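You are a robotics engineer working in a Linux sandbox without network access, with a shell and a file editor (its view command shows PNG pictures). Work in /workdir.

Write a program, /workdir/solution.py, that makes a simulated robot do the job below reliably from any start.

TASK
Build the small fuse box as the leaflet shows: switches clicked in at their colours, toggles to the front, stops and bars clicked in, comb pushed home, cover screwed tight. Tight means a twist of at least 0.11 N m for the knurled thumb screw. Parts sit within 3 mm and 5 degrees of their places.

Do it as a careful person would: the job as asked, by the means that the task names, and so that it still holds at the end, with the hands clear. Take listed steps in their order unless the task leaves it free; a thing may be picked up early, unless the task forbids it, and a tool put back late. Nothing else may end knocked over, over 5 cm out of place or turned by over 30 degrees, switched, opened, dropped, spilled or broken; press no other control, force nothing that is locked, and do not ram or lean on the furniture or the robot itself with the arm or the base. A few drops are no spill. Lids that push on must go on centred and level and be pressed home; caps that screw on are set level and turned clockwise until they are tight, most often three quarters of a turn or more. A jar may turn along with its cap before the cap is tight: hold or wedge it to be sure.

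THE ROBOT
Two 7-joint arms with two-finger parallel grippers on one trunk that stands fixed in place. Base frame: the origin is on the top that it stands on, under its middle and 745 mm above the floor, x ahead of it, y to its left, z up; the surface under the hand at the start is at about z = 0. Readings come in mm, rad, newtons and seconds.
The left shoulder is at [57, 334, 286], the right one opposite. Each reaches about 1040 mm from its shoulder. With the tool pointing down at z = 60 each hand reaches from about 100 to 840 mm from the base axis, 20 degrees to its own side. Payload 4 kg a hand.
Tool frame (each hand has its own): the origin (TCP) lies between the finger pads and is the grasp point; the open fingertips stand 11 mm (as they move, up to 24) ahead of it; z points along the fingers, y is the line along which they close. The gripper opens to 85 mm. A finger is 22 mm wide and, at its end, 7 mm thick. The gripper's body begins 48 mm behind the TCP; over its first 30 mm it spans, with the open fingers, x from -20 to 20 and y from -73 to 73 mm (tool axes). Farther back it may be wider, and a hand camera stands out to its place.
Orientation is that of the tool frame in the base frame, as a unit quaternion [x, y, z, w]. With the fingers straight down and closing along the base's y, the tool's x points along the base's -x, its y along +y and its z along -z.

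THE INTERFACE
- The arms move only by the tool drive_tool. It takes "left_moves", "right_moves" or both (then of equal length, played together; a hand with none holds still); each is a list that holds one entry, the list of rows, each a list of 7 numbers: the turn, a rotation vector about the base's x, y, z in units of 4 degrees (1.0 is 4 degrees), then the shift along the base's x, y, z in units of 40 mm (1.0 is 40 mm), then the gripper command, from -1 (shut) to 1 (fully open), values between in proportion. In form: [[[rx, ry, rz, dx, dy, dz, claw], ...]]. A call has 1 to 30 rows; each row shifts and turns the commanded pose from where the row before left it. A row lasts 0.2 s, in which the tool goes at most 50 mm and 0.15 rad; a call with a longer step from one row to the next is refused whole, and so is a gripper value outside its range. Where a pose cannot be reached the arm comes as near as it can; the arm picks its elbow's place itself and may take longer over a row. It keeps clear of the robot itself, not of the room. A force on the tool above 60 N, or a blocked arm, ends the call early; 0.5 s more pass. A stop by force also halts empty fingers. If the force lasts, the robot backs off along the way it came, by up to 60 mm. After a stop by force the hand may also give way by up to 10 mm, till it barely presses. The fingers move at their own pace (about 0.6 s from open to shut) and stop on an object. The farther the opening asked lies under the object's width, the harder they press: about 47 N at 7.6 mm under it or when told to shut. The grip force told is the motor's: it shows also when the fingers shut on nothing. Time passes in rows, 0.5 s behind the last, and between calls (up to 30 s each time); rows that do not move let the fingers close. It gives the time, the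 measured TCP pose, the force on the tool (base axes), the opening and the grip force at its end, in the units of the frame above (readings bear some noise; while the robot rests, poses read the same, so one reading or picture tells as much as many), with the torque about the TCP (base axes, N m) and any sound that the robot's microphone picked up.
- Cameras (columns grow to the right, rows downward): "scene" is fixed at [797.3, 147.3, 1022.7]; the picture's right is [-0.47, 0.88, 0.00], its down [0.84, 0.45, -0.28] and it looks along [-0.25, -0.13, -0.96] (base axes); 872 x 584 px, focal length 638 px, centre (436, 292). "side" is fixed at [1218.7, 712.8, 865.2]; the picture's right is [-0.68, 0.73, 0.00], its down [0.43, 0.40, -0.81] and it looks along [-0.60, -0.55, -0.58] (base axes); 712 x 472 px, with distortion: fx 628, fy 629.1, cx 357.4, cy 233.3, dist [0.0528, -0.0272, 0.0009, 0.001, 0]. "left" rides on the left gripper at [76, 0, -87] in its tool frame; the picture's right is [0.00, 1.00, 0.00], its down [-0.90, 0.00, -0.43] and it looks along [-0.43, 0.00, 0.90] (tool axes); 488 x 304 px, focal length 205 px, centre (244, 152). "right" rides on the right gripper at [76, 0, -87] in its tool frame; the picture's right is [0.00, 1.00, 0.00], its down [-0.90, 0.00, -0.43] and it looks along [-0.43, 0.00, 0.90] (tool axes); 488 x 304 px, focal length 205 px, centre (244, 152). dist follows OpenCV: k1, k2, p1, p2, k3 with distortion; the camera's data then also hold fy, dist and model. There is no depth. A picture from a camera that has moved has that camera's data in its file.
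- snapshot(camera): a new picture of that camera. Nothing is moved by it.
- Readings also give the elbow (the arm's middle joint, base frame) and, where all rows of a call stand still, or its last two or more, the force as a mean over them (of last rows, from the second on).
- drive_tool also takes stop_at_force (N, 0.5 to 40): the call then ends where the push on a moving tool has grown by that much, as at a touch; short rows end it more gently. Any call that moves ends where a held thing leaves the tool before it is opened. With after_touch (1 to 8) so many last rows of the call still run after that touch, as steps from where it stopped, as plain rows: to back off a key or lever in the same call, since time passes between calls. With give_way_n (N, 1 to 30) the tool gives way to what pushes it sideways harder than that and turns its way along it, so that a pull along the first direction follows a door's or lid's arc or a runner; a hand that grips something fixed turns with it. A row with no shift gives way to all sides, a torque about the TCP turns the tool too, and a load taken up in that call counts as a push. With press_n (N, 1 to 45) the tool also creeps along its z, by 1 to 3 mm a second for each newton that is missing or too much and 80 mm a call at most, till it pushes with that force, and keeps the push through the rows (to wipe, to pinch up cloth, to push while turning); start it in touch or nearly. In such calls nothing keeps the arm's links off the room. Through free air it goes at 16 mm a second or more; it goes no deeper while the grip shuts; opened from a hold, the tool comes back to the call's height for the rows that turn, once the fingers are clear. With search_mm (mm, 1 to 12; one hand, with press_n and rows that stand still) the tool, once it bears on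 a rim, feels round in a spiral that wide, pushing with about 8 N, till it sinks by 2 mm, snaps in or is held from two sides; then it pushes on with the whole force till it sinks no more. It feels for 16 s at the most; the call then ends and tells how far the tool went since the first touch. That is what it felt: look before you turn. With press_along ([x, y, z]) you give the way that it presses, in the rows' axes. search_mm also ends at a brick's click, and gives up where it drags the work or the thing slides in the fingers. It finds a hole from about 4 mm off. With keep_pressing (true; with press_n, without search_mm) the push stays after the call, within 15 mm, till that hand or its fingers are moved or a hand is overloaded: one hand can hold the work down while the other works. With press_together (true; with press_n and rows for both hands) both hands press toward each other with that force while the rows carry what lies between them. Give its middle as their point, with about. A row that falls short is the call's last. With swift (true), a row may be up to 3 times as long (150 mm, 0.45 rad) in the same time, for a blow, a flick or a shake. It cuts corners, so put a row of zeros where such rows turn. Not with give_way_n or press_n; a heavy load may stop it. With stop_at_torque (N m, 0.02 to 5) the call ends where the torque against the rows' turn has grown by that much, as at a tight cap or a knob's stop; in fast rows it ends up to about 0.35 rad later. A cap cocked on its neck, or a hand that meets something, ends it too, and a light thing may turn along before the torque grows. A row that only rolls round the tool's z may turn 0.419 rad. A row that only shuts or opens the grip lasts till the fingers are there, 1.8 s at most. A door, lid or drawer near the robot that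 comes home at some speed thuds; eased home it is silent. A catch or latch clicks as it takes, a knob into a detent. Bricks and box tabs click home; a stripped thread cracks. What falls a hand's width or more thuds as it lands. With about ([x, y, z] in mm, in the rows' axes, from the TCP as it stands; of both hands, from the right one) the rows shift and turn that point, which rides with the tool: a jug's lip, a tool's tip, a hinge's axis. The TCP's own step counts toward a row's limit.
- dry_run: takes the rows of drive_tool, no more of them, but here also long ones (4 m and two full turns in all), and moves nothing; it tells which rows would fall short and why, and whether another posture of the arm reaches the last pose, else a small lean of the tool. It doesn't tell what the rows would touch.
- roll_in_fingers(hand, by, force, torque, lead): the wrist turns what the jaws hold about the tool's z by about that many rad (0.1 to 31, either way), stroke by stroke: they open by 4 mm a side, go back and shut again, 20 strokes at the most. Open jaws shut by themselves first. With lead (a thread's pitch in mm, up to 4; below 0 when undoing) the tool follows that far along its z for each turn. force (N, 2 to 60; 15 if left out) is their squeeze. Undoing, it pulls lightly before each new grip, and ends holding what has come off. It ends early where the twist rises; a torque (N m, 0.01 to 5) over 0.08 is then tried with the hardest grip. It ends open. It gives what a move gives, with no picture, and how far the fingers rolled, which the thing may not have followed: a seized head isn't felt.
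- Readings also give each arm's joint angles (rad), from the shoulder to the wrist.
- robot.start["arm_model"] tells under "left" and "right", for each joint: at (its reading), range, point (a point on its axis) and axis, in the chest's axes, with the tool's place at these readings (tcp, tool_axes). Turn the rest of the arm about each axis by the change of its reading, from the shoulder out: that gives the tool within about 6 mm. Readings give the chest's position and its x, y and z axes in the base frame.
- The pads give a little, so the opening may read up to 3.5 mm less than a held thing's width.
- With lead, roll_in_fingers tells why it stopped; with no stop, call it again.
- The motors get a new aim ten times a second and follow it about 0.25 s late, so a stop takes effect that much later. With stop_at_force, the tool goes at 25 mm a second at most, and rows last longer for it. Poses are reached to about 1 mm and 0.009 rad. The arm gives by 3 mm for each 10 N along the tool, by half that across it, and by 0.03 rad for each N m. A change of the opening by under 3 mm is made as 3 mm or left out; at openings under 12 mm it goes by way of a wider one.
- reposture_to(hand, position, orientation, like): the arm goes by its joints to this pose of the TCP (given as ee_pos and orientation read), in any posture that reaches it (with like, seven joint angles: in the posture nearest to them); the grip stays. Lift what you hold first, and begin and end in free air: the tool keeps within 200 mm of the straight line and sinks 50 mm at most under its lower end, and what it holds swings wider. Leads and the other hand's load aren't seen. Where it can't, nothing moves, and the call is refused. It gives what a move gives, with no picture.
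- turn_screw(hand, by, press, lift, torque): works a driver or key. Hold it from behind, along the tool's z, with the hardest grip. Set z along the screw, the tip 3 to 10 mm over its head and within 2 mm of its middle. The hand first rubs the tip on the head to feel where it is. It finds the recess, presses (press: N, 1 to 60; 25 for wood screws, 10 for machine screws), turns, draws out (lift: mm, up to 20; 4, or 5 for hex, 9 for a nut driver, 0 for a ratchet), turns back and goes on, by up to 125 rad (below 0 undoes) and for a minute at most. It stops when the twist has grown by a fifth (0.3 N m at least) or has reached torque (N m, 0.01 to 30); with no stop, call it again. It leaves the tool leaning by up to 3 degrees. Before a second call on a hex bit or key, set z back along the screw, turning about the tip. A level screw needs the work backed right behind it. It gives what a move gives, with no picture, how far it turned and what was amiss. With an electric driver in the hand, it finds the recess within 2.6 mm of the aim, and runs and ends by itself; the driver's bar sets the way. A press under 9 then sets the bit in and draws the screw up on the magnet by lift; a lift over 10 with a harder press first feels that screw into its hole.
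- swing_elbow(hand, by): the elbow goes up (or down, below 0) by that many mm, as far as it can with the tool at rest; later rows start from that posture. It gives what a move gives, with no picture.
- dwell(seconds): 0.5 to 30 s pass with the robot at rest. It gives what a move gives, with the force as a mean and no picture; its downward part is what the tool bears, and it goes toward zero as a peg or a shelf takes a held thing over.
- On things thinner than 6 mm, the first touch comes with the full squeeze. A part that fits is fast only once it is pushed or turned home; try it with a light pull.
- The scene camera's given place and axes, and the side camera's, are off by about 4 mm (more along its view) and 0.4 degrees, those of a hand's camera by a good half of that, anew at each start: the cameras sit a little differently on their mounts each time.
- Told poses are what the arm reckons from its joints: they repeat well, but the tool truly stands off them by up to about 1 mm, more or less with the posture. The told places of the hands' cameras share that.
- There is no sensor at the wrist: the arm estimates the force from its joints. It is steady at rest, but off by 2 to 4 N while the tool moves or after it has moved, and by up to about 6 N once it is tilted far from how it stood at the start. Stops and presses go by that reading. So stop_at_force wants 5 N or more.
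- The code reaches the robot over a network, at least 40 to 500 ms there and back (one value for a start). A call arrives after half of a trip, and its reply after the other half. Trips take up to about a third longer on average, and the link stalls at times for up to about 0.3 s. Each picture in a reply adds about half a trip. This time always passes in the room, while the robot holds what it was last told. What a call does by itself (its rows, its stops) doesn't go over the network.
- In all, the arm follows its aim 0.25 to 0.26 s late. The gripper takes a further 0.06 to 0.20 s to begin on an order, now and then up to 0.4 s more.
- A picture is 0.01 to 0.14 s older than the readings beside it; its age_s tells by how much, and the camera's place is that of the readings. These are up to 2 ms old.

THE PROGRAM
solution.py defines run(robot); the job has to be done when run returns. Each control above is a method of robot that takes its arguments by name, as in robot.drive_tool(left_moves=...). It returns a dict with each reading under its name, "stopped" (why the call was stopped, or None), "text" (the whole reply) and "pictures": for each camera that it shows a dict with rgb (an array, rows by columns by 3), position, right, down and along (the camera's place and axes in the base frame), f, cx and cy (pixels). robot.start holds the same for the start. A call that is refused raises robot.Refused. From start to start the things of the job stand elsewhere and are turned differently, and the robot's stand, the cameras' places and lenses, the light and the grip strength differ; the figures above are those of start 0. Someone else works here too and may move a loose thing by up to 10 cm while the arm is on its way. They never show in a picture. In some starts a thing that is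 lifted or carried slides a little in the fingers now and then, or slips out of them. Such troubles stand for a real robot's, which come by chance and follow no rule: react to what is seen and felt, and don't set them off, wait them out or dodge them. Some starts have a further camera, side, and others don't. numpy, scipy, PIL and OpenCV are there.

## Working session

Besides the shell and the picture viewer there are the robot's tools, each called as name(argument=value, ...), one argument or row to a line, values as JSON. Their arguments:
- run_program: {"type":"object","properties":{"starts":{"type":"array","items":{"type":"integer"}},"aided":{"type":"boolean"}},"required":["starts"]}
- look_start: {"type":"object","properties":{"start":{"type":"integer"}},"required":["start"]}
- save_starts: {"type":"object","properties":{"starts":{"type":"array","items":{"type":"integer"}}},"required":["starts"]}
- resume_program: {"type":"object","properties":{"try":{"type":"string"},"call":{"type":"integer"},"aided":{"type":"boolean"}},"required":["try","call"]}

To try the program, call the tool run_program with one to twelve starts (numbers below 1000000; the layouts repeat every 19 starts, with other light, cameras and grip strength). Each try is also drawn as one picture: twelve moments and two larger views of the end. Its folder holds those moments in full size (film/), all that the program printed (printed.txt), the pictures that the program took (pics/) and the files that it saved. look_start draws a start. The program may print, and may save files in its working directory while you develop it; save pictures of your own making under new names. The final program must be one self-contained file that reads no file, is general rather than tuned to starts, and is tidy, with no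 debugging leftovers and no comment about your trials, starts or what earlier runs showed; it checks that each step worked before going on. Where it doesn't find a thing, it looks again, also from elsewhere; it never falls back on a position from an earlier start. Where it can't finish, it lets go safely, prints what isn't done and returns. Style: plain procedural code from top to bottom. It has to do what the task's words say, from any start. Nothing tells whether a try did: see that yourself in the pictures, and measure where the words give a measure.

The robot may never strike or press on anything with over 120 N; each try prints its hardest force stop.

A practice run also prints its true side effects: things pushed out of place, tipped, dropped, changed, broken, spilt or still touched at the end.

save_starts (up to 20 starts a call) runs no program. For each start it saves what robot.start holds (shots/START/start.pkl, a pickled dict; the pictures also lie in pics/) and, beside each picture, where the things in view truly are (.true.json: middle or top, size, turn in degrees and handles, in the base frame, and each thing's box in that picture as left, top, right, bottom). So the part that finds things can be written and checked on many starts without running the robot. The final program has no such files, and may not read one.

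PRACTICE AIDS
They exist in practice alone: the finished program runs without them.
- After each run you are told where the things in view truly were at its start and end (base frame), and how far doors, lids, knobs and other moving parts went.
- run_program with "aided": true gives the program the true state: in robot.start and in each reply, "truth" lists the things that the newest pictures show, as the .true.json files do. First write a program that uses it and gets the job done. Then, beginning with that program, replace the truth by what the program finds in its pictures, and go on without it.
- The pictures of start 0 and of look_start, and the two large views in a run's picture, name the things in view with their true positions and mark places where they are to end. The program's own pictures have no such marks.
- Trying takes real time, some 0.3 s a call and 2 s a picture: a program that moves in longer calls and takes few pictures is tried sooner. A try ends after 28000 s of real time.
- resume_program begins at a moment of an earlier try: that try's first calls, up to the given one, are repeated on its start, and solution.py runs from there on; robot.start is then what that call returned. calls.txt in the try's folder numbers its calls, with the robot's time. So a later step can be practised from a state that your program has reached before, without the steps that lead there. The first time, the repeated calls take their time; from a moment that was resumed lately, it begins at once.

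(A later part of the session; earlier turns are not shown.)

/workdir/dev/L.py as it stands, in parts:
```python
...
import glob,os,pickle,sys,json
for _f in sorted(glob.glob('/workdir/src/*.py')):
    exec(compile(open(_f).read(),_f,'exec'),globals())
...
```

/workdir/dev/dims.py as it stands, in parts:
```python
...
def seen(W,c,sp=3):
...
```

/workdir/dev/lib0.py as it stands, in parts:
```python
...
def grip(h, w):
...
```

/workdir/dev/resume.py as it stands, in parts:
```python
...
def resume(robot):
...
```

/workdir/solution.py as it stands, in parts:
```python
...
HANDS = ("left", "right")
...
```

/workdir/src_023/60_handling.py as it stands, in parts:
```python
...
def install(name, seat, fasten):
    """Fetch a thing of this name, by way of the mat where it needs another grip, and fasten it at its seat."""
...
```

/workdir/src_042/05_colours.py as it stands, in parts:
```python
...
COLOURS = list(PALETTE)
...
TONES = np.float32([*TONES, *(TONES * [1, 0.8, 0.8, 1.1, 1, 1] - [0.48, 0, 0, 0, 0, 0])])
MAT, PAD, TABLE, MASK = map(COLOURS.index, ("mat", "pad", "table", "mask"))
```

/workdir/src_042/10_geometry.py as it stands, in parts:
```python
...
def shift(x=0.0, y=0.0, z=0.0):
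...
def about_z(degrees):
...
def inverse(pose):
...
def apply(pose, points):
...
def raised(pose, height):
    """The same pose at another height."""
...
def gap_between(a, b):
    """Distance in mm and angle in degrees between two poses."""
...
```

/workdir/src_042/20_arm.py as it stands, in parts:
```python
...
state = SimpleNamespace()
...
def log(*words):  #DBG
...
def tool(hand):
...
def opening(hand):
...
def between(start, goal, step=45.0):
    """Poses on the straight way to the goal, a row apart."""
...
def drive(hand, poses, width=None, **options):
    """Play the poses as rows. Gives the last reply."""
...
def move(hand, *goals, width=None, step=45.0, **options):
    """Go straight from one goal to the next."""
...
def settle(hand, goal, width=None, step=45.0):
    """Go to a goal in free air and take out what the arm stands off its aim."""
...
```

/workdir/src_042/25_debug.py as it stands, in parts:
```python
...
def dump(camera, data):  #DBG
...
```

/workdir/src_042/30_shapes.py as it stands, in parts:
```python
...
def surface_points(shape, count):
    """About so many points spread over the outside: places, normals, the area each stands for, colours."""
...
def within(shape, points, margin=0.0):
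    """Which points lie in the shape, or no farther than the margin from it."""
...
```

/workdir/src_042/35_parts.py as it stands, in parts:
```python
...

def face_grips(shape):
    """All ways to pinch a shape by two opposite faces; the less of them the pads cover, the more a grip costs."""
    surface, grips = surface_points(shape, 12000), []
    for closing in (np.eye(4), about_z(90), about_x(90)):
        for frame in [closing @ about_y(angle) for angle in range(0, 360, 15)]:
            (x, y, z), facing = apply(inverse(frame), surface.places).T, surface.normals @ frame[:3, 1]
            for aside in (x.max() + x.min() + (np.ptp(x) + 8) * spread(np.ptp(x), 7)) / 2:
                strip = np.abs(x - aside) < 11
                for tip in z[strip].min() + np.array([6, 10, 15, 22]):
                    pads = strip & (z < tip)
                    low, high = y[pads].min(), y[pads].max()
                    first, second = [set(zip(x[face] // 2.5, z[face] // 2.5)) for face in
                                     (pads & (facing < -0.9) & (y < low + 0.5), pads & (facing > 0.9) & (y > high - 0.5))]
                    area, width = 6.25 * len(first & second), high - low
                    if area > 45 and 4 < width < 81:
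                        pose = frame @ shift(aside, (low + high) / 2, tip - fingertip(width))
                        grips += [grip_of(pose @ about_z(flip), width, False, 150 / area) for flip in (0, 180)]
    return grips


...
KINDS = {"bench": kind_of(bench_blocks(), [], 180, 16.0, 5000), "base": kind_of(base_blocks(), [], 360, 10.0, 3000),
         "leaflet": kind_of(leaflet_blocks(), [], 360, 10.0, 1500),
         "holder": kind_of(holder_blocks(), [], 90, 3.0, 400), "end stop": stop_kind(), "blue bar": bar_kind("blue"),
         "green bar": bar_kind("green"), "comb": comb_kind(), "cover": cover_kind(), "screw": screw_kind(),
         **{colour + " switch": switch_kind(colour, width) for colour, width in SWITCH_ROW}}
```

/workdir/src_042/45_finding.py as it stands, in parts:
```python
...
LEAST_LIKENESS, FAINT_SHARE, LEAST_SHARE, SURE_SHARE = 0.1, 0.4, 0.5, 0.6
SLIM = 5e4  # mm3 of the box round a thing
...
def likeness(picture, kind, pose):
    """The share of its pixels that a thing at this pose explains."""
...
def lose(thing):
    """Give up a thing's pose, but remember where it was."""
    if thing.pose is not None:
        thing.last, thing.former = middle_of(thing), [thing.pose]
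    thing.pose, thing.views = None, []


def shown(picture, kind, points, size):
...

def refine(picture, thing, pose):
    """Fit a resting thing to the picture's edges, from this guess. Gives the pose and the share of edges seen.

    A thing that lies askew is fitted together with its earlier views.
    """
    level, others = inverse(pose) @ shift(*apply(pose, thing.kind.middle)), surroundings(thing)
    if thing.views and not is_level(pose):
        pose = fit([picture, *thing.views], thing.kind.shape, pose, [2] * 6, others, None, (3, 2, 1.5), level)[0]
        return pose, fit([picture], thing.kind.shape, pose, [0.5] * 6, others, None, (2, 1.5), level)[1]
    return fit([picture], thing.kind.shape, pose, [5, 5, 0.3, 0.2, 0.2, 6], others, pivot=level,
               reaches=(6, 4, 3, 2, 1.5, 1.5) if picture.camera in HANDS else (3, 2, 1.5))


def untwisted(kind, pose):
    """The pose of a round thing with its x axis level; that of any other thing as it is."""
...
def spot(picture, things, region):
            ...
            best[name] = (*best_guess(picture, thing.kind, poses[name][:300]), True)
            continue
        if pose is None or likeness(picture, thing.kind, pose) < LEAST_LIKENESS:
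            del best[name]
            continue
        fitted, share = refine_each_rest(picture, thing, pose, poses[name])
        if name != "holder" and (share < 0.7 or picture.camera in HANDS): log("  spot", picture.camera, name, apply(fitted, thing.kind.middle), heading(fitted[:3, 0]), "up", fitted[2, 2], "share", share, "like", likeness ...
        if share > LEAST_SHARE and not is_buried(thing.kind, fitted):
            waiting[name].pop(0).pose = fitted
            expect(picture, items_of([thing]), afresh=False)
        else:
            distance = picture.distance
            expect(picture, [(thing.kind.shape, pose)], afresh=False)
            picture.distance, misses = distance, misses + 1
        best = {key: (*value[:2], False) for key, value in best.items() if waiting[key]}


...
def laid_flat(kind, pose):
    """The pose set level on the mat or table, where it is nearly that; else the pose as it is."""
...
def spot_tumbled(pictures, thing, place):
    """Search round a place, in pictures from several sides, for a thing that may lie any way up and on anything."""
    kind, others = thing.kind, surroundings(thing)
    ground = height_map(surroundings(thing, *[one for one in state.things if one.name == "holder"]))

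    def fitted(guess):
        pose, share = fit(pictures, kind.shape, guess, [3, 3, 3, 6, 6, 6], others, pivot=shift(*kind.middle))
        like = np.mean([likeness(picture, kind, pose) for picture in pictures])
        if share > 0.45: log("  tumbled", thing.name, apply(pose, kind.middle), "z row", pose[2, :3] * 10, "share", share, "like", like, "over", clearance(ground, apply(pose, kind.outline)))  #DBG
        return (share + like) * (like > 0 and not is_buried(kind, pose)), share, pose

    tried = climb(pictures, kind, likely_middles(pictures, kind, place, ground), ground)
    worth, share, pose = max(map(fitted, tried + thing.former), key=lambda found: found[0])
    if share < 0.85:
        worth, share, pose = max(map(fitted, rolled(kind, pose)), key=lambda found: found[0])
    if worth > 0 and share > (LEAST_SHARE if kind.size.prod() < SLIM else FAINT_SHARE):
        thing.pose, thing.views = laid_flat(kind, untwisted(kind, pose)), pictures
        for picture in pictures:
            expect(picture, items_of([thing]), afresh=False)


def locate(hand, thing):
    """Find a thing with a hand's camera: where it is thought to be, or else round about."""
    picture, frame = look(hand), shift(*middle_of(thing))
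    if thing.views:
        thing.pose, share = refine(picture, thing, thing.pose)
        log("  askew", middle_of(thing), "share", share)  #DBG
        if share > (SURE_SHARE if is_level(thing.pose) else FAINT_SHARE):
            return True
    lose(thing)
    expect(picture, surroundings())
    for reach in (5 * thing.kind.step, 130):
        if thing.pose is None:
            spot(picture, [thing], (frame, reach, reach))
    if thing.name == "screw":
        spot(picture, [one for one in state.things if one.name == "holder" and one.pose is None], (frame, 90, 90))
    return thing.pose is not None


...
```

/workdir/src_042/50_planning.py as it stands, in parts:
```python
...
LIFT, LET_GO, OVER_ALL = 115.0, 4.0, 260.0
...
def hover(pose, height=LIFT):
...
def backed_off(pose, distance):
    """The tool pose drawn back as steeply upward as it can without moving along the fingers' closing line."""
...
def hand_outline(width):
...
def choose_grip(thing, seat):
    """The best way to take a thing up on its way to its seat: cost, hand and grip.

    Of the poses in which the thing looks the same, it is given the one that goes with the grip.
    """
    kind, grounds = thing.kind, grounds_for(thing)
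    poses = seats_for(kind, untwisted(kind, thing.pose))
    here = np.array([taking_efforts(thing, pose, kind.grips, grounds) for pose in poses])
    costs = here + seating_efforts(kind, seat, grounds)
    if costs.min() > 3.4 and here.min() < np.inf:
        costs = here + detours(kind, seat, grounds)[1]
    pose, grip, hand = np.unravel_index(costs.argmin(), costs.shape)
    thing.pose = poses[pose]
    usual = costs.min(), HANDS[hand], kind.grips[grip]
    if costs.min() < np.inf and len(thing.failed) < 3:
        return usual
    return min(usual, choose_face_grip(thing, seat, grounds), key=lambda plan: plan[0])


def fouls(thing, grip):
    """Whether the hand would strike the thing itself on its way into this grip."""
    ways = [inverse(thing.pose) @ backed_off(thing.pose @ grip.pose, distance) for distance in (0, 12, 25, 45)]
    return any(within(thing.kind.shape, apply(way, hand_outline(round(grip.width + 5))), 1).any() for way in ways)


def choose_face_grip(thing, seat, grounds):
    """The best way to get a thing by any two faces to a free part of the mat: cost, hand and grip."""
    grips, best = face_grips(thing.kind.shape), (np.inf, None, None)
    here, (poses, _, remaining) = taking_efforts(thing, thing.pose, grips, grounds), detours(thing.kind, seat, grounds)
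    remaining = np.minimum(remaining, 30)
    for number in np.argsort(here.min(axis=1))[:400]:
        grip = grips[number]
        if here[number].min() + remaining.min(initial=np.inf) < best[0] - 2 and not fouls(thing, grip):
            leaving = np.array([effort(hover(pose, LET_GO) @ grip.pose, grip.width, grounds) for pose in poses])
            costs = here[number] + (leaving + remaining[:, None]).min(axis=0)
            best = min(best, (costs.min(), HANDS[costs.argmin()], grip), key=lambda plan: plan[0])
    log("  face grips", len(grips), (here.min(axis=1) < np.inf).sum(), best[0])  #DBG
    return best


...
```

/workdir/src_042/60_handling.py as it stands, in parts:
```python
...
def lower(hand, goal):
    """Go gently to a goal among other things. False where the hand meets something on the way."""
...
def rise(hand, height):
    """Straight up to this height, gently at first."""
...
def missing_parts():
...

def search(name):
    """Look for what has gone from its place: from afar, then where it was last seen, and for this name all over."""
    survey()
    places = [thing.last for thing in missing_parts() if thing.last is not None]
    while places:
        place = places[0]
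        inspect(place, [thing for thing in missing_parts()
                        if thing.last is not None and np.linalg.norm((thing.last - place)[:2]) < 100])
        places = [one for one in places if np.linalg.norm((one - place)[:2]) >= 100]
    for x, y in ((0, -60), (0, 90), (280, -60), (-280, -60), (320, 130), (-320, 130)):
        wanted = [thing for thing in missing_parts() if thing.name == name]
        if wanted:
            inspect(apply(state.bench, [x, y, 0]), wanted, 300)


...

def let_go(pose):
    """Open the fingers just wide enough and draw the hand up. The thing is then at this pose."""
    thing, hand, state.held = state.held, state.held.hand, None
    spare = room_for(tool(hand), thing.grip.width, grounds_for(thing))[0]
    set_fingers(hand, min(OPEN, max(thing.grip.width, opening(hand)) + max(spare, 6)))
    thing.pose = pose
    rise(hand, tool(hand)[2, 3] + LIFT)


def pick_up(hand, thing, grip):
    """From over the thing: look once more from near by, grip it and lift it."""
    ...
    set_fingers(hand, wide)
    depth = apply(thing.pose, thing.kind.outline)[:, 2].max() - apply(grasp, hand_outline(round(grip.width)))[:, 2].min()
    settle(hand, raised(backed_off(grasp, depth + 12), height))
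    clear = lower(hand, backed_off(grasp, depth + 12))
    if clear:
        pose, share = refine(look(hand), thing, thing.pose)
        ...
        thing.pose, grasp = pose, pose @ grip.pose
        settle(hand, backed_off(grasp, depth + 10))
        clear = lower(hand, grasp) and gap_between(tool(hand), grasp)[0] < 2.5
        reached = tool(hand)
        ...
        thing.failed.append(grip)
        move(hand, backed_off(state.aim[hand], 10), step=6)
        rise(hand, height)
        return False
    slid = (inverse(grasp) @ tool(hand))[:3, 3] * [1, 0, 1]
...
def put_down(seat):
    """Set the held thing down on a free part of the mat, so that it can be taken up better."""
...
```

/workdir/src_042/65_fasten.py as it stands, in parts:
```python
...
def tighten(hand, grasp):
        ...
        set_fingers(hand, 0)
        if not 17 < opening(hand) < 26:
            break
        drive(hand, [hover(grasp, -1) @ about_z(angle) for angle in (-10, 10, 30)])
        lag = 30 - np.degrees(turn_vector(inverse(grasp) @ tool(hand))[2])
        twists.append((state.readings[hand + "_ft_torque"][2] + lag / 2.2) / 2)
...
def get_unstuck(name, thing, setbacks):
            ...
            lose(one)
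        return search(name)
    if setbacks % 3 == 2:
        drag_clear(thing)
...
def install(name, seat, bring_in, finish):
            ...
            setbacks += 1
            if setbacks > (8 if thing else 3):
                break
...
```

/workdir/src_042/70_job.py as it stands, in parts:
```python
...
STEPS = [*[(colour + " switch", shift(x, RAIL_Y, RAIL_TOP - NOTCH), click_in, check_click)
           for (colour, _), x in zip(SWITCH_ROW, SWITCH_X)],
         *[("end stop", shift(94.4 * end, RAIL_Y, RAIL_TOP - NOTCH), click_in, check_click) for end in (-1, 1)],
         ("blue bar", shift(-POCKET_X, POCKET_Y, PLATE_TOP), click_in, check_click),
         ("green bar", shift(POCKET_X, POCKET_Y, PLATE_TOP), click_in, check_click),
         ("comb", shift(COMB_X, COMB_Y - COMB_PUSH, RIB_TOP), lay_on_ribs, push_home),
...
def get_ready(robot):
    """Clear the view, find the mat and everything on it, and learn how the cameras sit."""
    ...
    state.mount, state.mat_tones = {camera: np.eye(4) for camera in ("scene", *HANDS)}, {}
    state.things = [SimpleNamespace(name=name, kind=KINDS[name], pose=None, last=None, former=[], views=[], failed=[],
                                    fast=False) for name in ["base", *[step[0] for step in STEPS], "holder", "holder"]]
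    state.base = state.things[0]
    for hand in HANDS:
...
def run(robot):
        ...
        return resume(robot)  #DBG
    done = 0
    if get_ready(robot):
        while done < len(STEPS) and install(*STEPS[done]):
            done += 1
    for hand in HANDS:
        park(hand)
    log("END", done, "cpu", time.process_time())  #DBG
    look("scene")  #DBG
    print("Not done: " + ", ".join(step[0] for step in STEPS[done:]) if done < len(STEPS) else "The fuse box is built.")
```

```bash
cd /workdir; python - <<'EOF'
import re
def sub(f,a,b,n=1):
    s=open('src/'+f).read()
    assert s.count(a)>=1,(f,a)
    assert n!=1 or s.count(a)==1,(f,a,s.count(a))
    open('src/'+f,'w').write(s.replace(a,b))
sub('05_colours.py','MAT, PAD, TABLE, MASK = map(COLOURS.index, ("mat", "pad", "table", "mask"))','MAT, TABLE, MASK = map(COLOURS.index, ("mat", "table", "mask"))')
sub('35_parts.py','''def face_grips(shape):
    """All ways to pinch a shape by two opposite faces; the less of them the pads cover, the more a grip costs."""
    surface, grips = surface_points(shape, 12000), []''','''@cache
def face_grips(name):
    """All ways to pinch a thing by two opposite faces; the less of them the pads cover, the more a grip costs."""
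    surface, grips = surface_points(KINDS[name].shape, 12000), []''')
sub('50_planning.py','face_grips(thing.kind.shape)','face_grips(thing.name)')
sub('45_finding.py','''def refine(picture, thing, pose):''','''def is_tall(thing):
    return np.ptp(apply(thing.pose, thing.kind.outline)[:, 2]) > 100


def refine(picture, thing, pose):''')
sub('45_finding.py','''    if thing.views:
        thing.pose, share = refine(picture, thing, thing.pose)''','''    if thing.views or is_tall(thing):
        thing.pose, share = refine(picture, thing, thing.pose)''')
sub('50_planning.py','''def fouls(thing, grip):
    """Whether the hand would strike the thing itself on its way into this grip."""
    ways = [inverse(thing.pose) @ backed_off(thing.pose @ grip.pose, distance) for distance in (0, 12, 25, 45)]
    return any(within(thing.kind.shape, apply(way, hand_outline(round(grip.width + 5))), 1).any() for way in ways)
''','''def entry(thing, grip):
    """The tool pose from which the hand goes straight into a grip: from above, but from behind at a tall thing."""
    grasp = thing.pose @ grip.pose
    if is_tall(thing):
        return grasp @ shift(z=-45)
    top, tips = apply(thing.pose, thing.kind.outline)[:, 2].max(), apply(grasp, hand_outline(round(grip.width)))
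    return backed_off(grasp, top - tips[:, 2].min() + 12)


def fouls(thing, grip):
    """Whether the hand would strike the thing itself on its way into this grip."""
    ways = [grip.pose, *between(grip.pose, inverse(thing.pose) @ entry(thing, grip), 14)]
    return any(within(thing.kind.shape, apply(way, hand_outline(round(grip.width + 5))), 1).any() for way in ways)
''')
sub('60_handling.py','''    thing.pose = pose
    rise(hand, tool(hand)[2, 3] + LIFT)
''','''    thing.pose, height = pose, tool(hand)[2, 3] + LIFT
    if is_tall(thing):
        move(hand, state.aim[hand] @ shift(z=-45), step=8)
    rise(hand, height)
''')
sub('60_handling.py','''    depth = apply(thing.pose, thing.kind.outline)[:, 2].max() - apply(grasp, hand_outline(round(grip.width)))[:, 2].min()
    settle(hand, raised(backed_off(grasp, depth + 12), height))
    clear = lower(hand, backed_off(grasp, depth + 12))
''','''    settle(hand, raised(entry(thing, grip), height))
    clear = lower(hand, entry(thing, grip))
''')
sub('60_handling.py','''        settle(hand, backed_off(grasp, depth + 10))
''','''        settle(hand, hover(entry(thing, grip), -2))
''')
sub('60_handling.py','''        move(hand, backed_off(state.aim[hand], 10), step=6)
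        rise(hand, height)
        return False''','''        move(hand, entry(thing, grip) if is_tall(thing) else backed_off(state.aim[hand], 10), step=6)
        rise(hand, height)
        return False''')
sub('65_fasten.py','''        if not 17 < opening(hand) < 26:
            break
        drive(hand, [hover(grasp, -1) @ about_z(angle) for angle in (-10, 10, 30)])
''','''        if not 17 < opening(hand) < 26 or gap_between(state.aim[hand], grasp @ about_z(-30))[1] > 2:
            break
        if drive(hand, [hover(grasp, -1) @ about_z(angle) for angle in (-10, 10, 30)])["stopped"]:
            break
''')
EOF
grep -n "PAD\b" src/*.py | head; cat dev/resume.py; cat dev/lint.py
```

```text
def _restore(robot):
    import glob
    want, best = robot.start, (1e9,)
    for d in sorted(glob.glob(f"/workdir/runs/{TEST['resume']:03d}_*")):
        with open(d + '/dump.pkl', 'rb') as f:
            try:
                while True:
                    rec = pickle.load(f)
                    r = rec['readings']
                    miss = abs(r['clock'] - want['clock']) + sum(np.abs(np.subtract(r[h + '_ee_pos'], want[h + '_ee_pos'])).sum() for h in HANDS)
                    if miss < best[0]: best = (miss, d, rec)
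            except EOFError:
                pass
    print('record', best[0], best[1], best[2]['call'], best[2]['readings']['clock'], want['clock'])
    return best[1:]

def resume(robot):
    d, rec = _restore(robot)
    robot.start['arm_model'] = pickle.load(open('/workdir/shots/%d/start.pkl' % (int(d.split('start')[-1]) % 19), 'rb'))['arm_model']
    take_over(robot)
    state.calls = rec['call']
    state.mount, state.mat_tones, state.bench, state.lens = dict(rec['mount']), dict(rec['mat_tones']), rec['bench'], rec['lens']
    state.leaflet = rec['leaflet'] if 'leaflet' in rec else pickle.load(open(d + '/leaflet.pkl', 'rb'))
    state.width, state.aim, state.built = dict(rec['width']), dict(rec['aim']), list(rec['built'])
    state.things = [SimpleNamespace(**{'former':[],**t}, kind=KINDS[t['name']], views=[]) for t in rec['things']]
    state.base = state.things[0]
    for t in state.things:
        if hasattr(t, 'grip') and not hasattr(t.grip, 'cost'): t.grip.cost = 0
    state.held = ([t for t, h in zip(state.things, rec['held']) if h] + [None])[0]
    if state.built:
        state.base.kind = built_kind(KINDS['base'].blocks + [(seat @ p, *r) for n, seat in state.built for p, *r in KINDS[n].blocks])
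    log('resumed', d, len(state.built))
    if 'experiment' in TEST:
        exec(open('/workdir/dev/' + TEST['experiment']).read(), globals())
        return experiment()
    done = len(state.built)
    until = min(len(STEPS), done + TEST['more']) if 'more' in TEST else TEST.get('until', len(STEPS))
    if any(t.name == STEPS[done][0] for t in missing_parts()) and not state.held: search(STEPS[done][0])
    while done < until and install(*STEPS[done]):
        done += 1
    log('END', done, 'cpu', time.process_time())
    for hand in HANDS:
        park(hand)
    look('scene')
import ast,builtins,sys
src=open('/workdir/solution.py').read();tree=ast.parse(src)
import symtable
top=symtable.symtable(src,'s','exec');names={s.get_name() for s in top.get_symbols() if s.is_assigned() or s.is_imported() or s.is_namespace()}
used=set()
def walk(t):
    for s in t.get_symbols():
        if s.is_referenced() and (s.is_global() or t is top):
            used.add(s.get_name())
            if s.get_name() not in names and not hasattr(builtins,s.get_name()): print('undefined',s.get_name(),'in',t.get_name())
        if t is not top and t.get_type()=='function' and s.is_local() and not s.is_referenced() and s.get_name() not in('_',) and not s.get_name().startswith('.') and not any(s.get_name() in [x.get_name() for x in c.get_symbols()] for c in t.get_children()): print('unused local',s.get_name(),'in',t.get_name())
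    for c in t.get_children(): walk(c)
walk(top);print('unused globals',sorted(names-used-{'run'}))
print('long lines',[i+1 for i,l in enumerate(src.split('\n')) if len(l)>125 and '#DBG' not in l])
```

```bash
cd /workdir; python - <<'EOF'
def sub(f,a,b,n=1):
    s=open('src/'+f).read()
    assert s.count(a)==1,(f,a,s.count(a))
    open('src/'+f,'w').write(s.replace(a,b))
sub('60_handling.py','''        move(hand, entry(thing, grip) if is_tall(thing) else backed_off(state.aim[hand], 10), step=6)
''','''        draw_back(hand, thing)
''')
sub('60_handling.py','''    if is_tall(thing):
        move(hand, state.aim[hand] @ shift(z=-45), step=8)
    rise(hand, height)
''','''    if is_tall(thing):
        draw_back(hand, thing)
    rise(hand, height)
''')
sub('60_handling.py','''def let_go(pose):''','''def draw_back(hand, thing):
    """Take the open fingers off a thing the way they came."""
    move(hand, state.aim[hand] @ shift(z=-45) if is_tall(thing) else backed_off(state.aim[hand], 10), step=6)


def let_go(pose):''')
sub('70_job.py','''    done = 0
    if get_ready(robot):
        while done < len(STEPS) and install(*STEPS[done]):
            done += 1
    for hand in HANDS:''','''    done = 0
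    try:
        if get_ready(robot):
            while done < len(STEPS) and install(*STEPS[done]):
                done += 1
    except robot.Refused as refusal:
        print("The robot refused a move:", refusal)
        if state.held:
            put_down(STEPS[done][1])
    for hand in HANDS:''')
EOF
cat > build.py <<'EOF'
"""concatenates src/*.py into solution.py; 'final' strips the debug lines"""
import glob,sys,re
final='final' in sys.argv
parts=[open(f).read().strip('\n') for f in sorted(glob.glob('/workdir/src/*.py'))]
text=parts[0]+'\n\n'+'\n\n\n'.join(parts[1:])+'\n'
if final:
    out=[]
    for l in text.split('\n'):
        if '#DBG' in l:
            rest=l.split('#DBG',1)[1]
            if rest.strip(): out.append(rest)
        else: out.append(l)
    text=re.sub(r'\n{4,}','\n\n\n','\n'.join(out))
open('/workdir/solution.py','w').write(text)
print(len(text.split('\n')),'lines')
EOF
python build.py final; python dev/lint.py; awk 'length>120{print FILENAME": "FNR": "length}' solution.py | wc -l; python build.py; cat runs/041_start72/calls.txt | sed -n 700,716p | cut -c1-120; echo "{'resume':41,'more':1}" > dev/test.txt; grep -n "snapshot" runs/041_start72/calls.txt | awk -F: '$1>770 && $1<800' | cut -c1-120
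```

```text
2108 lines
unused local step in move
unused local signs in edge_points
unused local signs in corners
unused local paint in base_blocks
unused local seats in grips_at
unused local pose in grips_at
unused local closing in face_grips
unused local pose in face_grips
unused local tops in built_kind
unused local kind in merit
unused local every in merit
unused local step in grid
unused local scene in visible_edges
unused local left_out in surroundings
unused local most in spot_missing
unused local least in spot_missing
unused local floor in likely_middles
unused local outline in worth
unused local pose in rolled
unused local length in rolled
unused local across in rolled
unused local thing in grounds_for
unused local pose in efforts
unused local grounds in efforts
unused local seating in efforts
unused local seat in seats_for
unused local exact in seating_efforts
unused local kind in free_poses
unused local spot_pose in free_poses
unused local upright in detours
unused local gap in detours
unused local hand in choose_seat
unused local grounds in choose_seat
unused local hand in choose_rest
unused local crowd in choose_drag
unused local height in plan_way
unused local name in search
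unused local reached in pick_up
unused local pressed in starts_thread
unused local axis in starts_thread
unused local name in known
unused local chosen in install
unused globals ['_', 'switch_kind', 'turn_tight']
long lines [1509]
13
2194 lines
700 1198.0 s drive_tool
701 1198.2 s snapshot
702 1199.2 s drive_tool
703 1200.0 s drive_tool
704 1200.9 s drive_tool
705 1202.2 s drive_tool
706 1203.4 s drive_tool
707 1206.3 s drive_tool
708 1206.4 s snapshot
709 1209.1 s reposture_to
710 1210.2 s drive_tool
711 1221.3 s reposture_to
712 1222.2 s drive_tool
713 1223.1 s drive_tool
714 1223.9 s drive_tool
715 1224.1 s snapshot
716 1240.3 s reposture_to
774:774 1385.2 s snapshot
788:788 1427.7 s snapshot
792:792 1440.0 s snapshot
795:795 1450.8 s snapshot
798:798 1457.0 s snapshot
```

resume_program(
  try="041_start72",
  call=715,
)

```text
start 72: the program ran to its end; ended at 1727 s after 161 calls; force stops 0; side effects: none; picture: runs/043_start72/film.png
truly, at the start (base frame, mm): fuse box base middle [443.0, -60.0, 46.0], turned 90.0 degrees; busbar comb middle [554.0, -395.0, 16.0], turned 90.0 degrees; fuse box cover middle [407.0, -350.0, 43.0], turned 90.0 degrees; main switch middle [467.0, 175.0, 46.0], turned 90.0 degrees; earth trip middle [467.0, 243.0, 46.0], turned 90.0 degrees; orange breaker middle [350.0, 115.0, 46.0], turned 90.0 degrees; yellow breaker middle [350.0, 165.0, 46.0], turned 90.0 degrees; yellow breaker middle [467.0, 115.0, 46.0], turned 90.0 degrees; orange breaker middle [350.0, 265.0, 46.0], turned 90.0 degrees; purple breaker middle [350.0, 215.0, 46.0], turned 90.0 degrees; purple breaker middle [350.0, 315.0, 46.0], turned 90.0 degrees; rail end stop middle [446.0, 315.0, 26.0], turned 180.0 degrees; rail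 end stop middle [488.0, 315.0, 26.0], turned 180.0 degrees; neutral bar middle [555.0, 155.0, 20.0], turned 90.0 degrees; earth bar middle [546.0, 280.0, 16.0], turned 93.0 degrees; knurled thumb screw middle [560.0, -270.0, 22.0], turned 148.0 degrees
truly, at the end (base frame, mm): fuse box base middle [444.0, -61.0, 46.0], turned 90.0 degrees; busbar comb middle [395.0, -573.0, 12.0], turned -125.0 degrees; fuse box cover middle [407.0, -350.0, 43.0], turned 90.0 degrees; main switch middle [439.0, -133.0, 72.0], turned 90.0 degrees; earth trip middle [439.0, -97.0, 72.0], turned 90.0 degrees; orange breaker middle [439.0, -70.0, 72.0], turned 90.0 degrees; yellow breaker middle [439.0, -34.0, 72.0], turned 90.0 degrees; yellow breaker middle [439.0, -52.0, 72.0], turned 90.0 degrees; orange breaker middle [439.0, -16.0, 72.0], turned 90.0 degrees; purple breaker middle [439.0, 2.0, 72.0], turned 90.0 degrees; purple breaker middle [439.0, 20.0, 72.0], turned 90.0 degrees; rail end stop middle [439.0, 33.0, 52.0], turned -90.0 degrees; rail end stop middle [439.0, -156.0, 52.0], turned 90.0 degrees; neutral bar middle [368.0, -111.0, 44.0], turned 90.0 degrees; earth bar middle [368.0, -11.0, 44.0], turned 90.0 degrees; knurled thumb screw middle [572.0, -258.0, 20.0], turned -180.0 degrees
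record 1.9999999999999432 /workdir/runs/041_start72 715 1223.9 1224.2
```

```bash
cd /workdir; grep -v "tumbled\|  rests\|  base\|  stroke" runs/043_start72/log.txt | cut -c1-170 | head -80
```

```text
[715 1224] resumed /workdir/runs/041_start72 12
[716 1224] survey: missing ['comb', 'holder']
[717 1224]   * drive_tool None ['thud'] 
[730 1264] inspect [536.2,-107.5,160.4] ['comb'] 3
[744 1301] inspect [512.3,-58.6,5.] ['comb'] 3
[744 1301] ===== comb cpu 23.75 MB 223
[744 1301]   face grips 2776 0 inf
[744 1301] no plan 1
[758 1340] inspect [387.5,-95.3,45.5] ['comb'] 3
[758 1340]   face grips 2776 0 inf
[758 1340] no plan 1
[758 1340] drag None
[774 1398] inspect [388.8,-73.,37.5] ['comb'] 3
[774 1398]   face grips 2776 0 inf
[774 1398] no plan 1
[779 1423]   spot scene comb [395.3,-576.1,70.8] 147.05 up 0.00 share 0.35 like 0.34
[779 1423]   spot scene comb [430.7,-528.,70.8] 156.17 up 0.00 share 0.34 like 0.20
[779 1423] survey: missing ['comb', 'holder']
[793 1461] inspect [388.9,-74.1,40.] ['comb'] 3
[793 1461]   face grips 2776 0 inf
[793 1461] no plan 1
[808 1502] inspect [388.5,-73.5,40.5] ['comb'] 3
[808 1502]   face grips 2776 0 inf
[808 1502] no plan 1
[808 1502] drag None
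[823 1559] inspect [387.7,-49.5,37.6] ['comb'] 3
[823 1559]   face grips 2776 0 inf
[823 1559] no plan 1
[826 1583]   spot scene comb [396.6,-574.1,70.8] 151.12 up 0.00 share 0.42 like 0.34
[826 1583]   spot scene comb [430.1,-527.7,70.8] 155.08 up 0.00 share 0.33 like 0.21
[826 1583] survey: missing ['comb', 'holder']
[842 1624] inspect [389.,-62.1,39.7] ['comb'] 3
[842 1624]   face grips 2776 0 inf
[842 1624] no plan 1
[856 1660] inspect [392.7,-69.7,45.5] ['comb'] 3
[856 1660]   face grips 2776 0 inf
[856 1660] no plan 1
[856 1660] drag None
[871 1704] inspect [392.7,-71.1,49.3] ['comb'] 3
[871 1704]   face grips 2776 0 inf
[871 1704] no plan 1
[871 1704] END 12 cpu 157.78
```

```bash
cd /workdir; grep "tumbled" runs/043_start72/log.txt | cut -c1-150 | awk '{k=$1; if (c[k]++<3) print}' | head -40; ls runs/043_start72/pics | head -30
```

```text
[744 1301]   tumbled comb [388.8,-97.5,49.6] z row [0.5,9.8,-2.] share 0.59 like 0.12 over -30.66
[744 1301]   tumbled comb [387.6,-94.,45.9] z row [0.1,9.8,1.8] share 0.73 like 0.10 over -1.94
[744 1301]   tumbled comb [387.8,-103.5,42.4] z row [-0.3,-9.8,-1.8] share 0.52 like 0.01 over -32.15
[758 1340]   tumbled comb [388.2,-73.4,38.7] z row [-0.,-7.6,-6.6] share 0.59 like 0.23 over -49.33
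[758 1340]   tumbled comb [392.2,-45.7,47.4] z row [-0.2,-9.9,1.4] share 0.49 like 0.23 over -32.37
[758 1340]   tumbled comb [389.8,-61.7,55.1] z row [0.,9.7,2.4] share 0.47 like 0.13 over -28.90
[774 1398]   tumbled comb [387.6,-63.3,44.5] z row [-0.9,-8.,-6.] share 0.55 like 0.11 over -48.48
[774 1398]   tumbled comb [381.8,-48.6,43.1] z row [-0.,-8.4,-5.4] share 0.53 like 0.13 over -12.01
[774 1398]   tumbled comb [387.8,-83.7,39.8] z row [0.,-8.5,-5.3] share 0.66 like 0.19 over -4.01
[793 1461]   tumbled comb [386.4,-55.8,44.1] z row [0.1,-8.,-6.] share 0.56 like 0.18 over -33.83
[793 1461]   tumbled comb [390.,-64.6,54.8] z row [0.,9.9,-1.4] share 0.50 like 0.21 over -31.23
[793 1461]   tumbled comb [388.,-87.2,45.6] z row [-0.,-9.6,-2.9] share 0.66 like 0.20 over -31.71
[808 1502]   tumbled comb [388.7,-71.2,40.1] z row [-0.,-7.1,-7.] share 0.50 like 0.24 over -48.07
[808 1502]   tumbled comb [388.3,-37.7,39.4] z row [-0.,-7.4,-6.7] share 0.54 like 0.21 over -48.93
[808 1502]   tumbled comb [387.7,-49.6,37.7] z row [-0.,-8.3,-5.6] share 0.58 like 0.24 over -6.02
[823 1559]   tumbled comb [388.,-61.5,40.3] z row [0.,-8.2,-5.7] share 0.66 like 0.22 over -3.13
[823 1559]   tumbled comb [382.2,-61.,42.] z row [-0.,10.,0.5] share 0.59 like 0.12 over -11.50
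[823 1559]   tumbled comb [390.3,-85.9,44.] z row [-0.8,-8.3,-5.5] share 0.48 like 0.18 over -45.60
[842 1624]   tumbled comb [388.9,-56.8,41.6] z row [0.,-10.,0.6] share 0.60 like 0.22 over -37.26
[842 1624]   tumbled comb [387.6,-72.9,46.4] z row [-0.,-9.4,-3.4] share 0.65 like 0.22 over -30.16
[842 1624]   tumbled comb [388.7,-46.1,41.2] z row [0.,-9.9,-1.1] share 0.69 like 0.21 over -37.74
[856 1660]   tumbled comb [392.,-71.1,48.4] z row [-0.,-8.3,-5.6] share 0.49 like 0.21 over -40.99
[856 1660]   tumbled comb [392.2,-71.1,48.7] z row [-0.,-8.2,-5.7] share 0.48 like 0.20 over -40.51
[856 1660]   tumbled comb [392.7,-71.1,49.3] z row [-0.,-1.8,-9.8] share 0.51 like 0.21 over -32.86
[871 1704]   tumbled comb [393.1,-71.7,49.8] z row [-0.,-1.7,-9.9] share 0.48 like 0.20 over -32.38
[871 1704]   tumbled comb [393.1,-71.7,49.8] z row [-0.,-1.7,-9.9] share 0.49 like 0.20 over -32.36
[871 1704]   tumbled comb [392.3,-71.6,48.9] z row [-0.,-8.,-6.] share 0.52 like 0.20 over -40.18
772_scene.json
772_scene.png
773_scene.json
773_scene.png
779_right.json
779_right.png
782_right.json
782_right.png
787_right.json
787_right.png
791_right.json
791_right.png
797_right.json
797_right.png
802_right.json
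802_right.png
808_right.json
808_right.png
811_right.json
811_right.png
816_right.json
816_right.png
823_right.json
823_right.png
828_right.json
828_right.png
833_right.json
833_right.png
838_scene.json
838_scene.png
```

View /workdir/runs/043_start72/pics/838_scene.png

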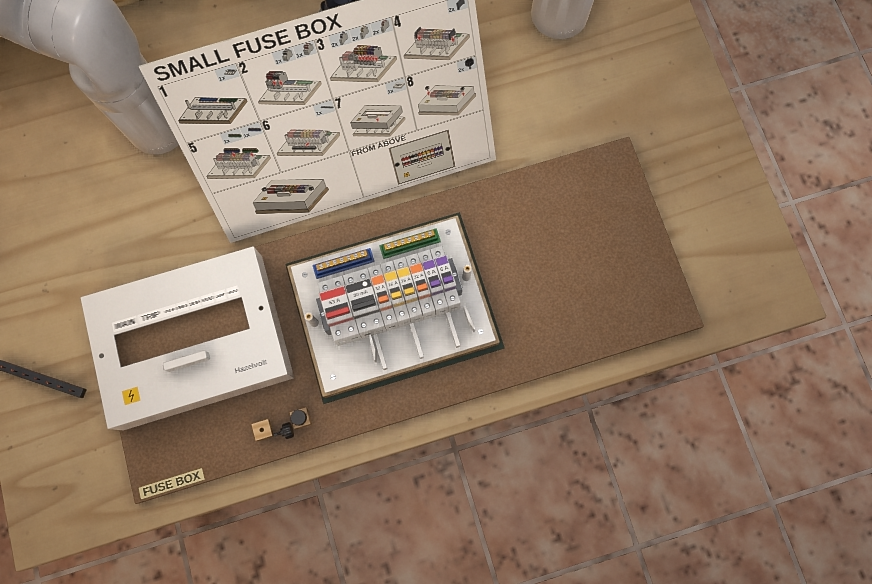

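View /workdir/runs/043_start72/pics/811_right.png

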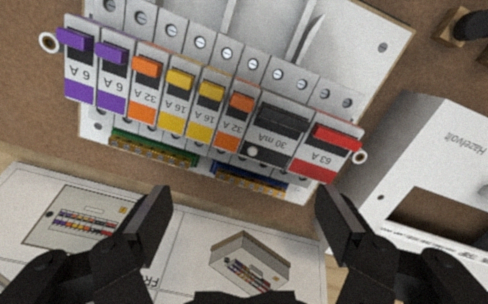

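```bash
cd /workdir; cat > dev/t44.py <<'EOF'
import glob,pickle,re
for d in sorted(glob.glob('runs/0[2-4]*')):
    try: L=open(d+'/log.txt').read().split('\n')
    except: continue
    drops=[(int(l.split()[0][1:]),l,L[i-1]) for i,l in enumerate(L) if 'DROPPED' in l and 'TEST DROP' not in L[i-1] and 'TEST DROP' not in L[i-2] and 'TEST DROP' not in L[i-3]]
    if not drops: continue
    recs=[]
    with open(d+'/dump.pkl','rb') as f:
        try:
            while True:
                r=pickle.load(f); recs.append((r['call'],r['readings']['left_grip_width'],r['readings']['right_grip_width'],r['width']))
        except Exception: pass
    for c,l,p in drops:
        n=[r for r in recs if r[0]>c][:1]
        print(d[5:],l[:70],'|',p.split('*')[-1][:45],n)
EOF
python dev/t44.py; for r in 037 038 039 040 041 042; do grep -h -A0 "tumbled" runs/${r}_*/log.txt | awk '{print $1,$4,$10,$12}' | sort -k1,1 -s | awk '{w=$3+$4; k=$1" "$2; if(w>b[k])b[k]=w} END{for(k in b) printf "%.1f ", b[k]}'; echo; done
```

```text
024_start1 [407 615] DROPPED end stop [432.5,39.7,159.7] kit [19.5,-109.9,148.7]  |  reposture_to stopped (left hand): the held t [(413, 0.0, 85.1, {'left': 0, 'right': 85.0})]
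034_start42 [650 1089] DROPPED cover [407.,-400.2,115.9] kit [309.3,-59.4,104.7] [ |  drive_tool stopped in row 9 (right hand): th [(655, 23.6, 0.0, {'left': 24.0, 'right': 0})]
034_start51 [53 121] DROPPED red switch [469.9,144.9,163.2] kit [6.,244.5,152.3] [ |  reposture_to stopped (left hand): the held t [(59, 0.0, 85.1, {'left': 0, 'right': 85.0})]
034_start51 [399 652] DROPPED end stop [403.6,186.9,39.] kit [-62.,286.6,27.7] [] |  drive_tool stopped in row 3 (left hand): the [(405, 0.0, 85.1, {'left': 0, 'right': 85.0})]
034_start51 [448 763] DROPPED end stop [353.3,140.6,140.3] kit [-110.8,239.6,129.5 |  drive_tool stopped in row 11 (right hand): t [(454, 0.0, 0.0, {'left': 0, 'right': 0})]
037_start65 [171 348] DROPPED dark switch [495.3,257.5,169.1] kit [-35.9,-178.9,15 |  reposture_to stopped (left hand): the held t [(177, 0.0, 85.3, {'left': 0, 'right': 85.0})]
037_start67 [354 654] DROPPED yellow switch [662.6,150.6,105.1] kit [-215.,-37.6,9 |  drive_tool stopped in row 8 (left hand): the [(360, 0.0, 85.3, {'left': 0, 'right': 85.0})]
039_start65 [481 904] DROPPED purple switch [396.,258.2,153.] kit [63.8,-184.8,142 |  reposture_to stopped (left hand): the held t [(487, 0.0, 85.3, {'left': 0, 'right': 85.0})]
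041_start72 [709 1209] DROPPED comb [536.2,-107.5,160.4] kit [-46.6,-90.6,149.9] [ |  reposture_to stopped (right hand): the held  [(715, 16.9, 0.0, {'left': 17.1, 'right': 0})]
041_start72 [851 1570] DROPPED comb [462.2,59.5,159.9] kit [122.3,-18.6,148.2] [] |  reposture_to stopped (right hand): the held  [(857, 85.3, 0.0, {'left': 85.0, 'right': 0})]
0.0 0.0 0.0 0.0 0.0 1.2 0.0 0.0 0.0 0.0 0.0 0.0 0.0 0.0 1.1 0.0 0.0 1.0 0.0 0.0 0.0 0.0 0.0 0.0 0.0 0.0 0.0 0.0 0.0 

0.0 
0.0 0.0 1.1 
0.0 0.0 0.0 1.1 1.1 0.9 1.1 0.0 0.0 1.2 1.1 
```

```bash
cd /workdir; python - <<'EOF'
def sub(f,a,b,n=1):
    s=open('src/'+f).read()
    assert s.count(a)==1,(f,a,s.count(a))
    open('src/'+f,'w').write(s.replace(a,b))
sub('45_finding.py','''    thing.pose, thing.views = None, []

''','''    thing.pose, thing.views, thing.clarity = None, [], 0.0

''')
sub('45_finding.py','''            waiting[name].pop(0).pose = fitted
''','''            thing.pose, thing.clarity = fitted, share + likeness(picture, thing.kind, fitted)
            waiting[name].pop(0)
''')
sub('45_finding.py','''    if worth > 0 and share > (LEAST_SHARE if kind.size.prod() < SLIM else FAINT_SHARE):
        thing.pose, thing.views = laid_flat(kind, untwisted(kind, pose)), pictures
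''','''    if worth > thing.clarity and share > (LEAST_SHARE if kind.size.prod() < SLIM else FAINT_SHARE):
        thing.pose, thing.views, thing.clarity = laid_flat(kind, untwisted(kind, pose)), pictures, worth
''')
sub('60_handling.py','''def search(name):
    """Look for what has gone from its place: from afar, then where it was last seen, and for this name all over."""
''','''def search(name, doubtful=0.0):
    """Look for what has gone from its place: from afar, then where it was last seen.

    Things of this name are searched for all over, as long as they are missing or no more than doubtfully seen.
    """
''')
sub('60_handling.py','''        wanted = [thing for thing in missing_parts() if thing.name == name]
''','''        wanted = [thing for thing in state.things
                  if thing.name == name and (thing.pose is None or thing.clarity < doubtful)]
''')
sub('65_fasten.py','''        return search(name)
    if setbacks % 3 == 2:''','''        return search(name, 1.05 * (setbacks > 1))
    if setbacks % 3 == 2:''')
sub('65_fasten.py','''(8 if thing else 3)''','''(9 if thing else 4)''')
sub('70_job.py','''    state.things = [SimpleNamespace(name=name, kind=KINDS[name], pose=None, last=None, former=[], views=[], failed=[],
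                                    fast=False) for name in ["base", *[step[0] for step in STEPS], "holder", "holder"]]
''','''    state.things = [SimpleNamespace(name=name, kind=KINDS[name], pose=None, clarity=0.0, last=None, former=[], views=[],
                                    failed=[], fast=False)
                    for name in ["base", *[step[0] for step in STEPS], "holder", "holder"]]
''')
s=open('dev/resume.py').read().replace("{'former':[],**t}","{'former':[],'clarity':0.0,**t}")
open('dev/resume.py','w').write(s)
EOF
grep -n "\.pose = None\|\.pose, .* = .*None" src/*.py; python build.py; echo "{'resume':43,'more':1}" > dev/test.txt; grep -n snapshot runs/043_start72/calls.txt | tail -32 | head -12
```

```text
src/45_finding.py:72:    thing.pose, thing.views, thing.clarity = None, [], 0.0
src/70_job.py:32:            thing.pose = None
src/70_job.py:43:                thing.pose = None
2200 lines
725:725 1255.7 s snapshot
730:730 1263.8 s snapshot
734:734 1280.3 s snapshot
739:739 1292.9 s snapshot
744:744 1300.8 s snapshot
750:750 1322.2 s snapshot
753:753 1330.9 s snapshot
758:758 1339.6 s snapshot
764:764 1373.6 s snapshot
769:769 1388.3 s snapshot
774:774 1397.8 s snapshot
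779:779 1422.7 s snapshot
```

```bash
cd /workdir; sed -i 's/^\( *\)thing.pose = None$/\1lose(thing)/' src/70_job.py; python build.py; cat src/70_job.py | sed -n 28,48p
```

```text
2200 lines
        if state.bench is None:
            continue
        state.leaflet = find_leaflet(picture)
        for thing in state.things:
            lose(thing)
        spot_missing(picture, [1e6])
        seen_at = state.base.pose
        if seen_at is not None and all(calibrate(hand) for hand in HANDS[::-1]):
            correction = state.base.pose @ inverse(seen_at)
            state.mount["scene"] = inverse(picture.told) @ correction @ camera_pose(picture)
            log("scene correction", (state.base.pose - seen_at)[:3, 3])  #DBG
            fit([picture], state.base.kind.shape, state.base.pose, np.full(6, 1e-3), [], [4] * 3 + [0.2] * 3, (3, 2, 1.5))
            state.bench = find_bench(picture)
            state.leaflet = find_leaflet(picture)
            for thing in state.things[1:]:
                lose(thing)
            spot_missing(picture)
            log("ready: missing", [thing.name for thing in state.things if thing.pose is None])  #DBG
            return True
    return False
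```

resume_program(
  try="043_start72",
  call=774,
)

```text
start 72: the program ran to its end; ended at 2725 s after 506 calls; force stops 0; side effects: none; picture: runs/044_start72/film.png
truly, at the start (base frame, mm): fuse box base middle [443.0, -60.0, 46.0], turned 90.0 degrees; busbar comb middle [554.0, -395.0, 16.0], turned 90.0 degrees; fuse box cover middle [407.0, -350.0, 43.0], turned 90.0 degrees; main switch middle [467.0, 175.0, 46.0], turned 90.0 degrees; earth trip middle [467.0, 243.0, 46.0], turned 90.0 degrees; orange breaker middle [350.0, 115.0, 46.0], turned 90.0 degrees; yellow breaker middle [350.0, 165.0, 46.0], turned 90.0 degrees; yellow breaker middle [467.0, 115.0, 46.0], turned 90.0 degrees; orange breaker middle [350.0, 265.0, 46.0], turned 90.0 degrees; purple breaker middle [350.0, 215.0, 46.0], turned 90.0 degrees; purple breaker middle [350.0, 315.0, 46.0], turned 90.0 degrees; rail end stop middle [446.0, 315.0, 26.0], turned 180.0 degrees; rail end stop middle [488.0, 315.0, 26.0], turned 180.0 degrees; neutral bar middle [555.0, 155.0, 20.0], turned 90.0 degrees; earth bar middle [546.0, 280.0, 16.0], turned 93.0 degrees; knurled thumb screw middle [560.0, -270.0, 22.0], turned 148.0 degrees
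truly, at the end (base frame, mm): fuse box base middle [444.0, -61.0, 46.0], turned 90.0 degrees; busbar comb middle [482.0, -34.0, 56.0], turned 90.0 degrees; fuse box cover middle [407.0, -350.0, 43.0], turned 90.0 degrees; main switch middle [438.0, -133.0, 72.0], turned 90.0 degrees; earth trip middle [438.0, -97.0, 72.0], turned 90.0 degrees; orange breaker middle [438.0, -70.0, 72.0], turned 90.0 degrees; yellow breaker middle [439.0, -34.0, 72.0], turned 90.0 degrees; yellow breaker middle [439.0, -52.0, 72.0], turned 90.0 degrees; orange breaker middle [439.0, -16.0, 72.0], turned 90.0 degrees; purple breaker middle [439.0, 2.0, 72.0], turned 90.0 degrees; purple breaker middle [439.0, 20.0, 72.0], turned 90.0 degrees; rail end stop middle [439.0, 33.0, 52.0], turned -90.0 degrees; rail end stop middle [438.0, -156.0, 52.0], turned 90.0 degrees; neutral bar middle [367.0, -111.0, 44.0], turned 90.0 degrees; earth bar middle [368.0, -11.0, 44.0], turned 90.0 degrees; knurled thumb screw middle [572.0, -258.0, 20.0], turned -180.0 degrees
record 1.1000000000000512 /workdir/runs/043_start72 774 1397.7 1397.8
```

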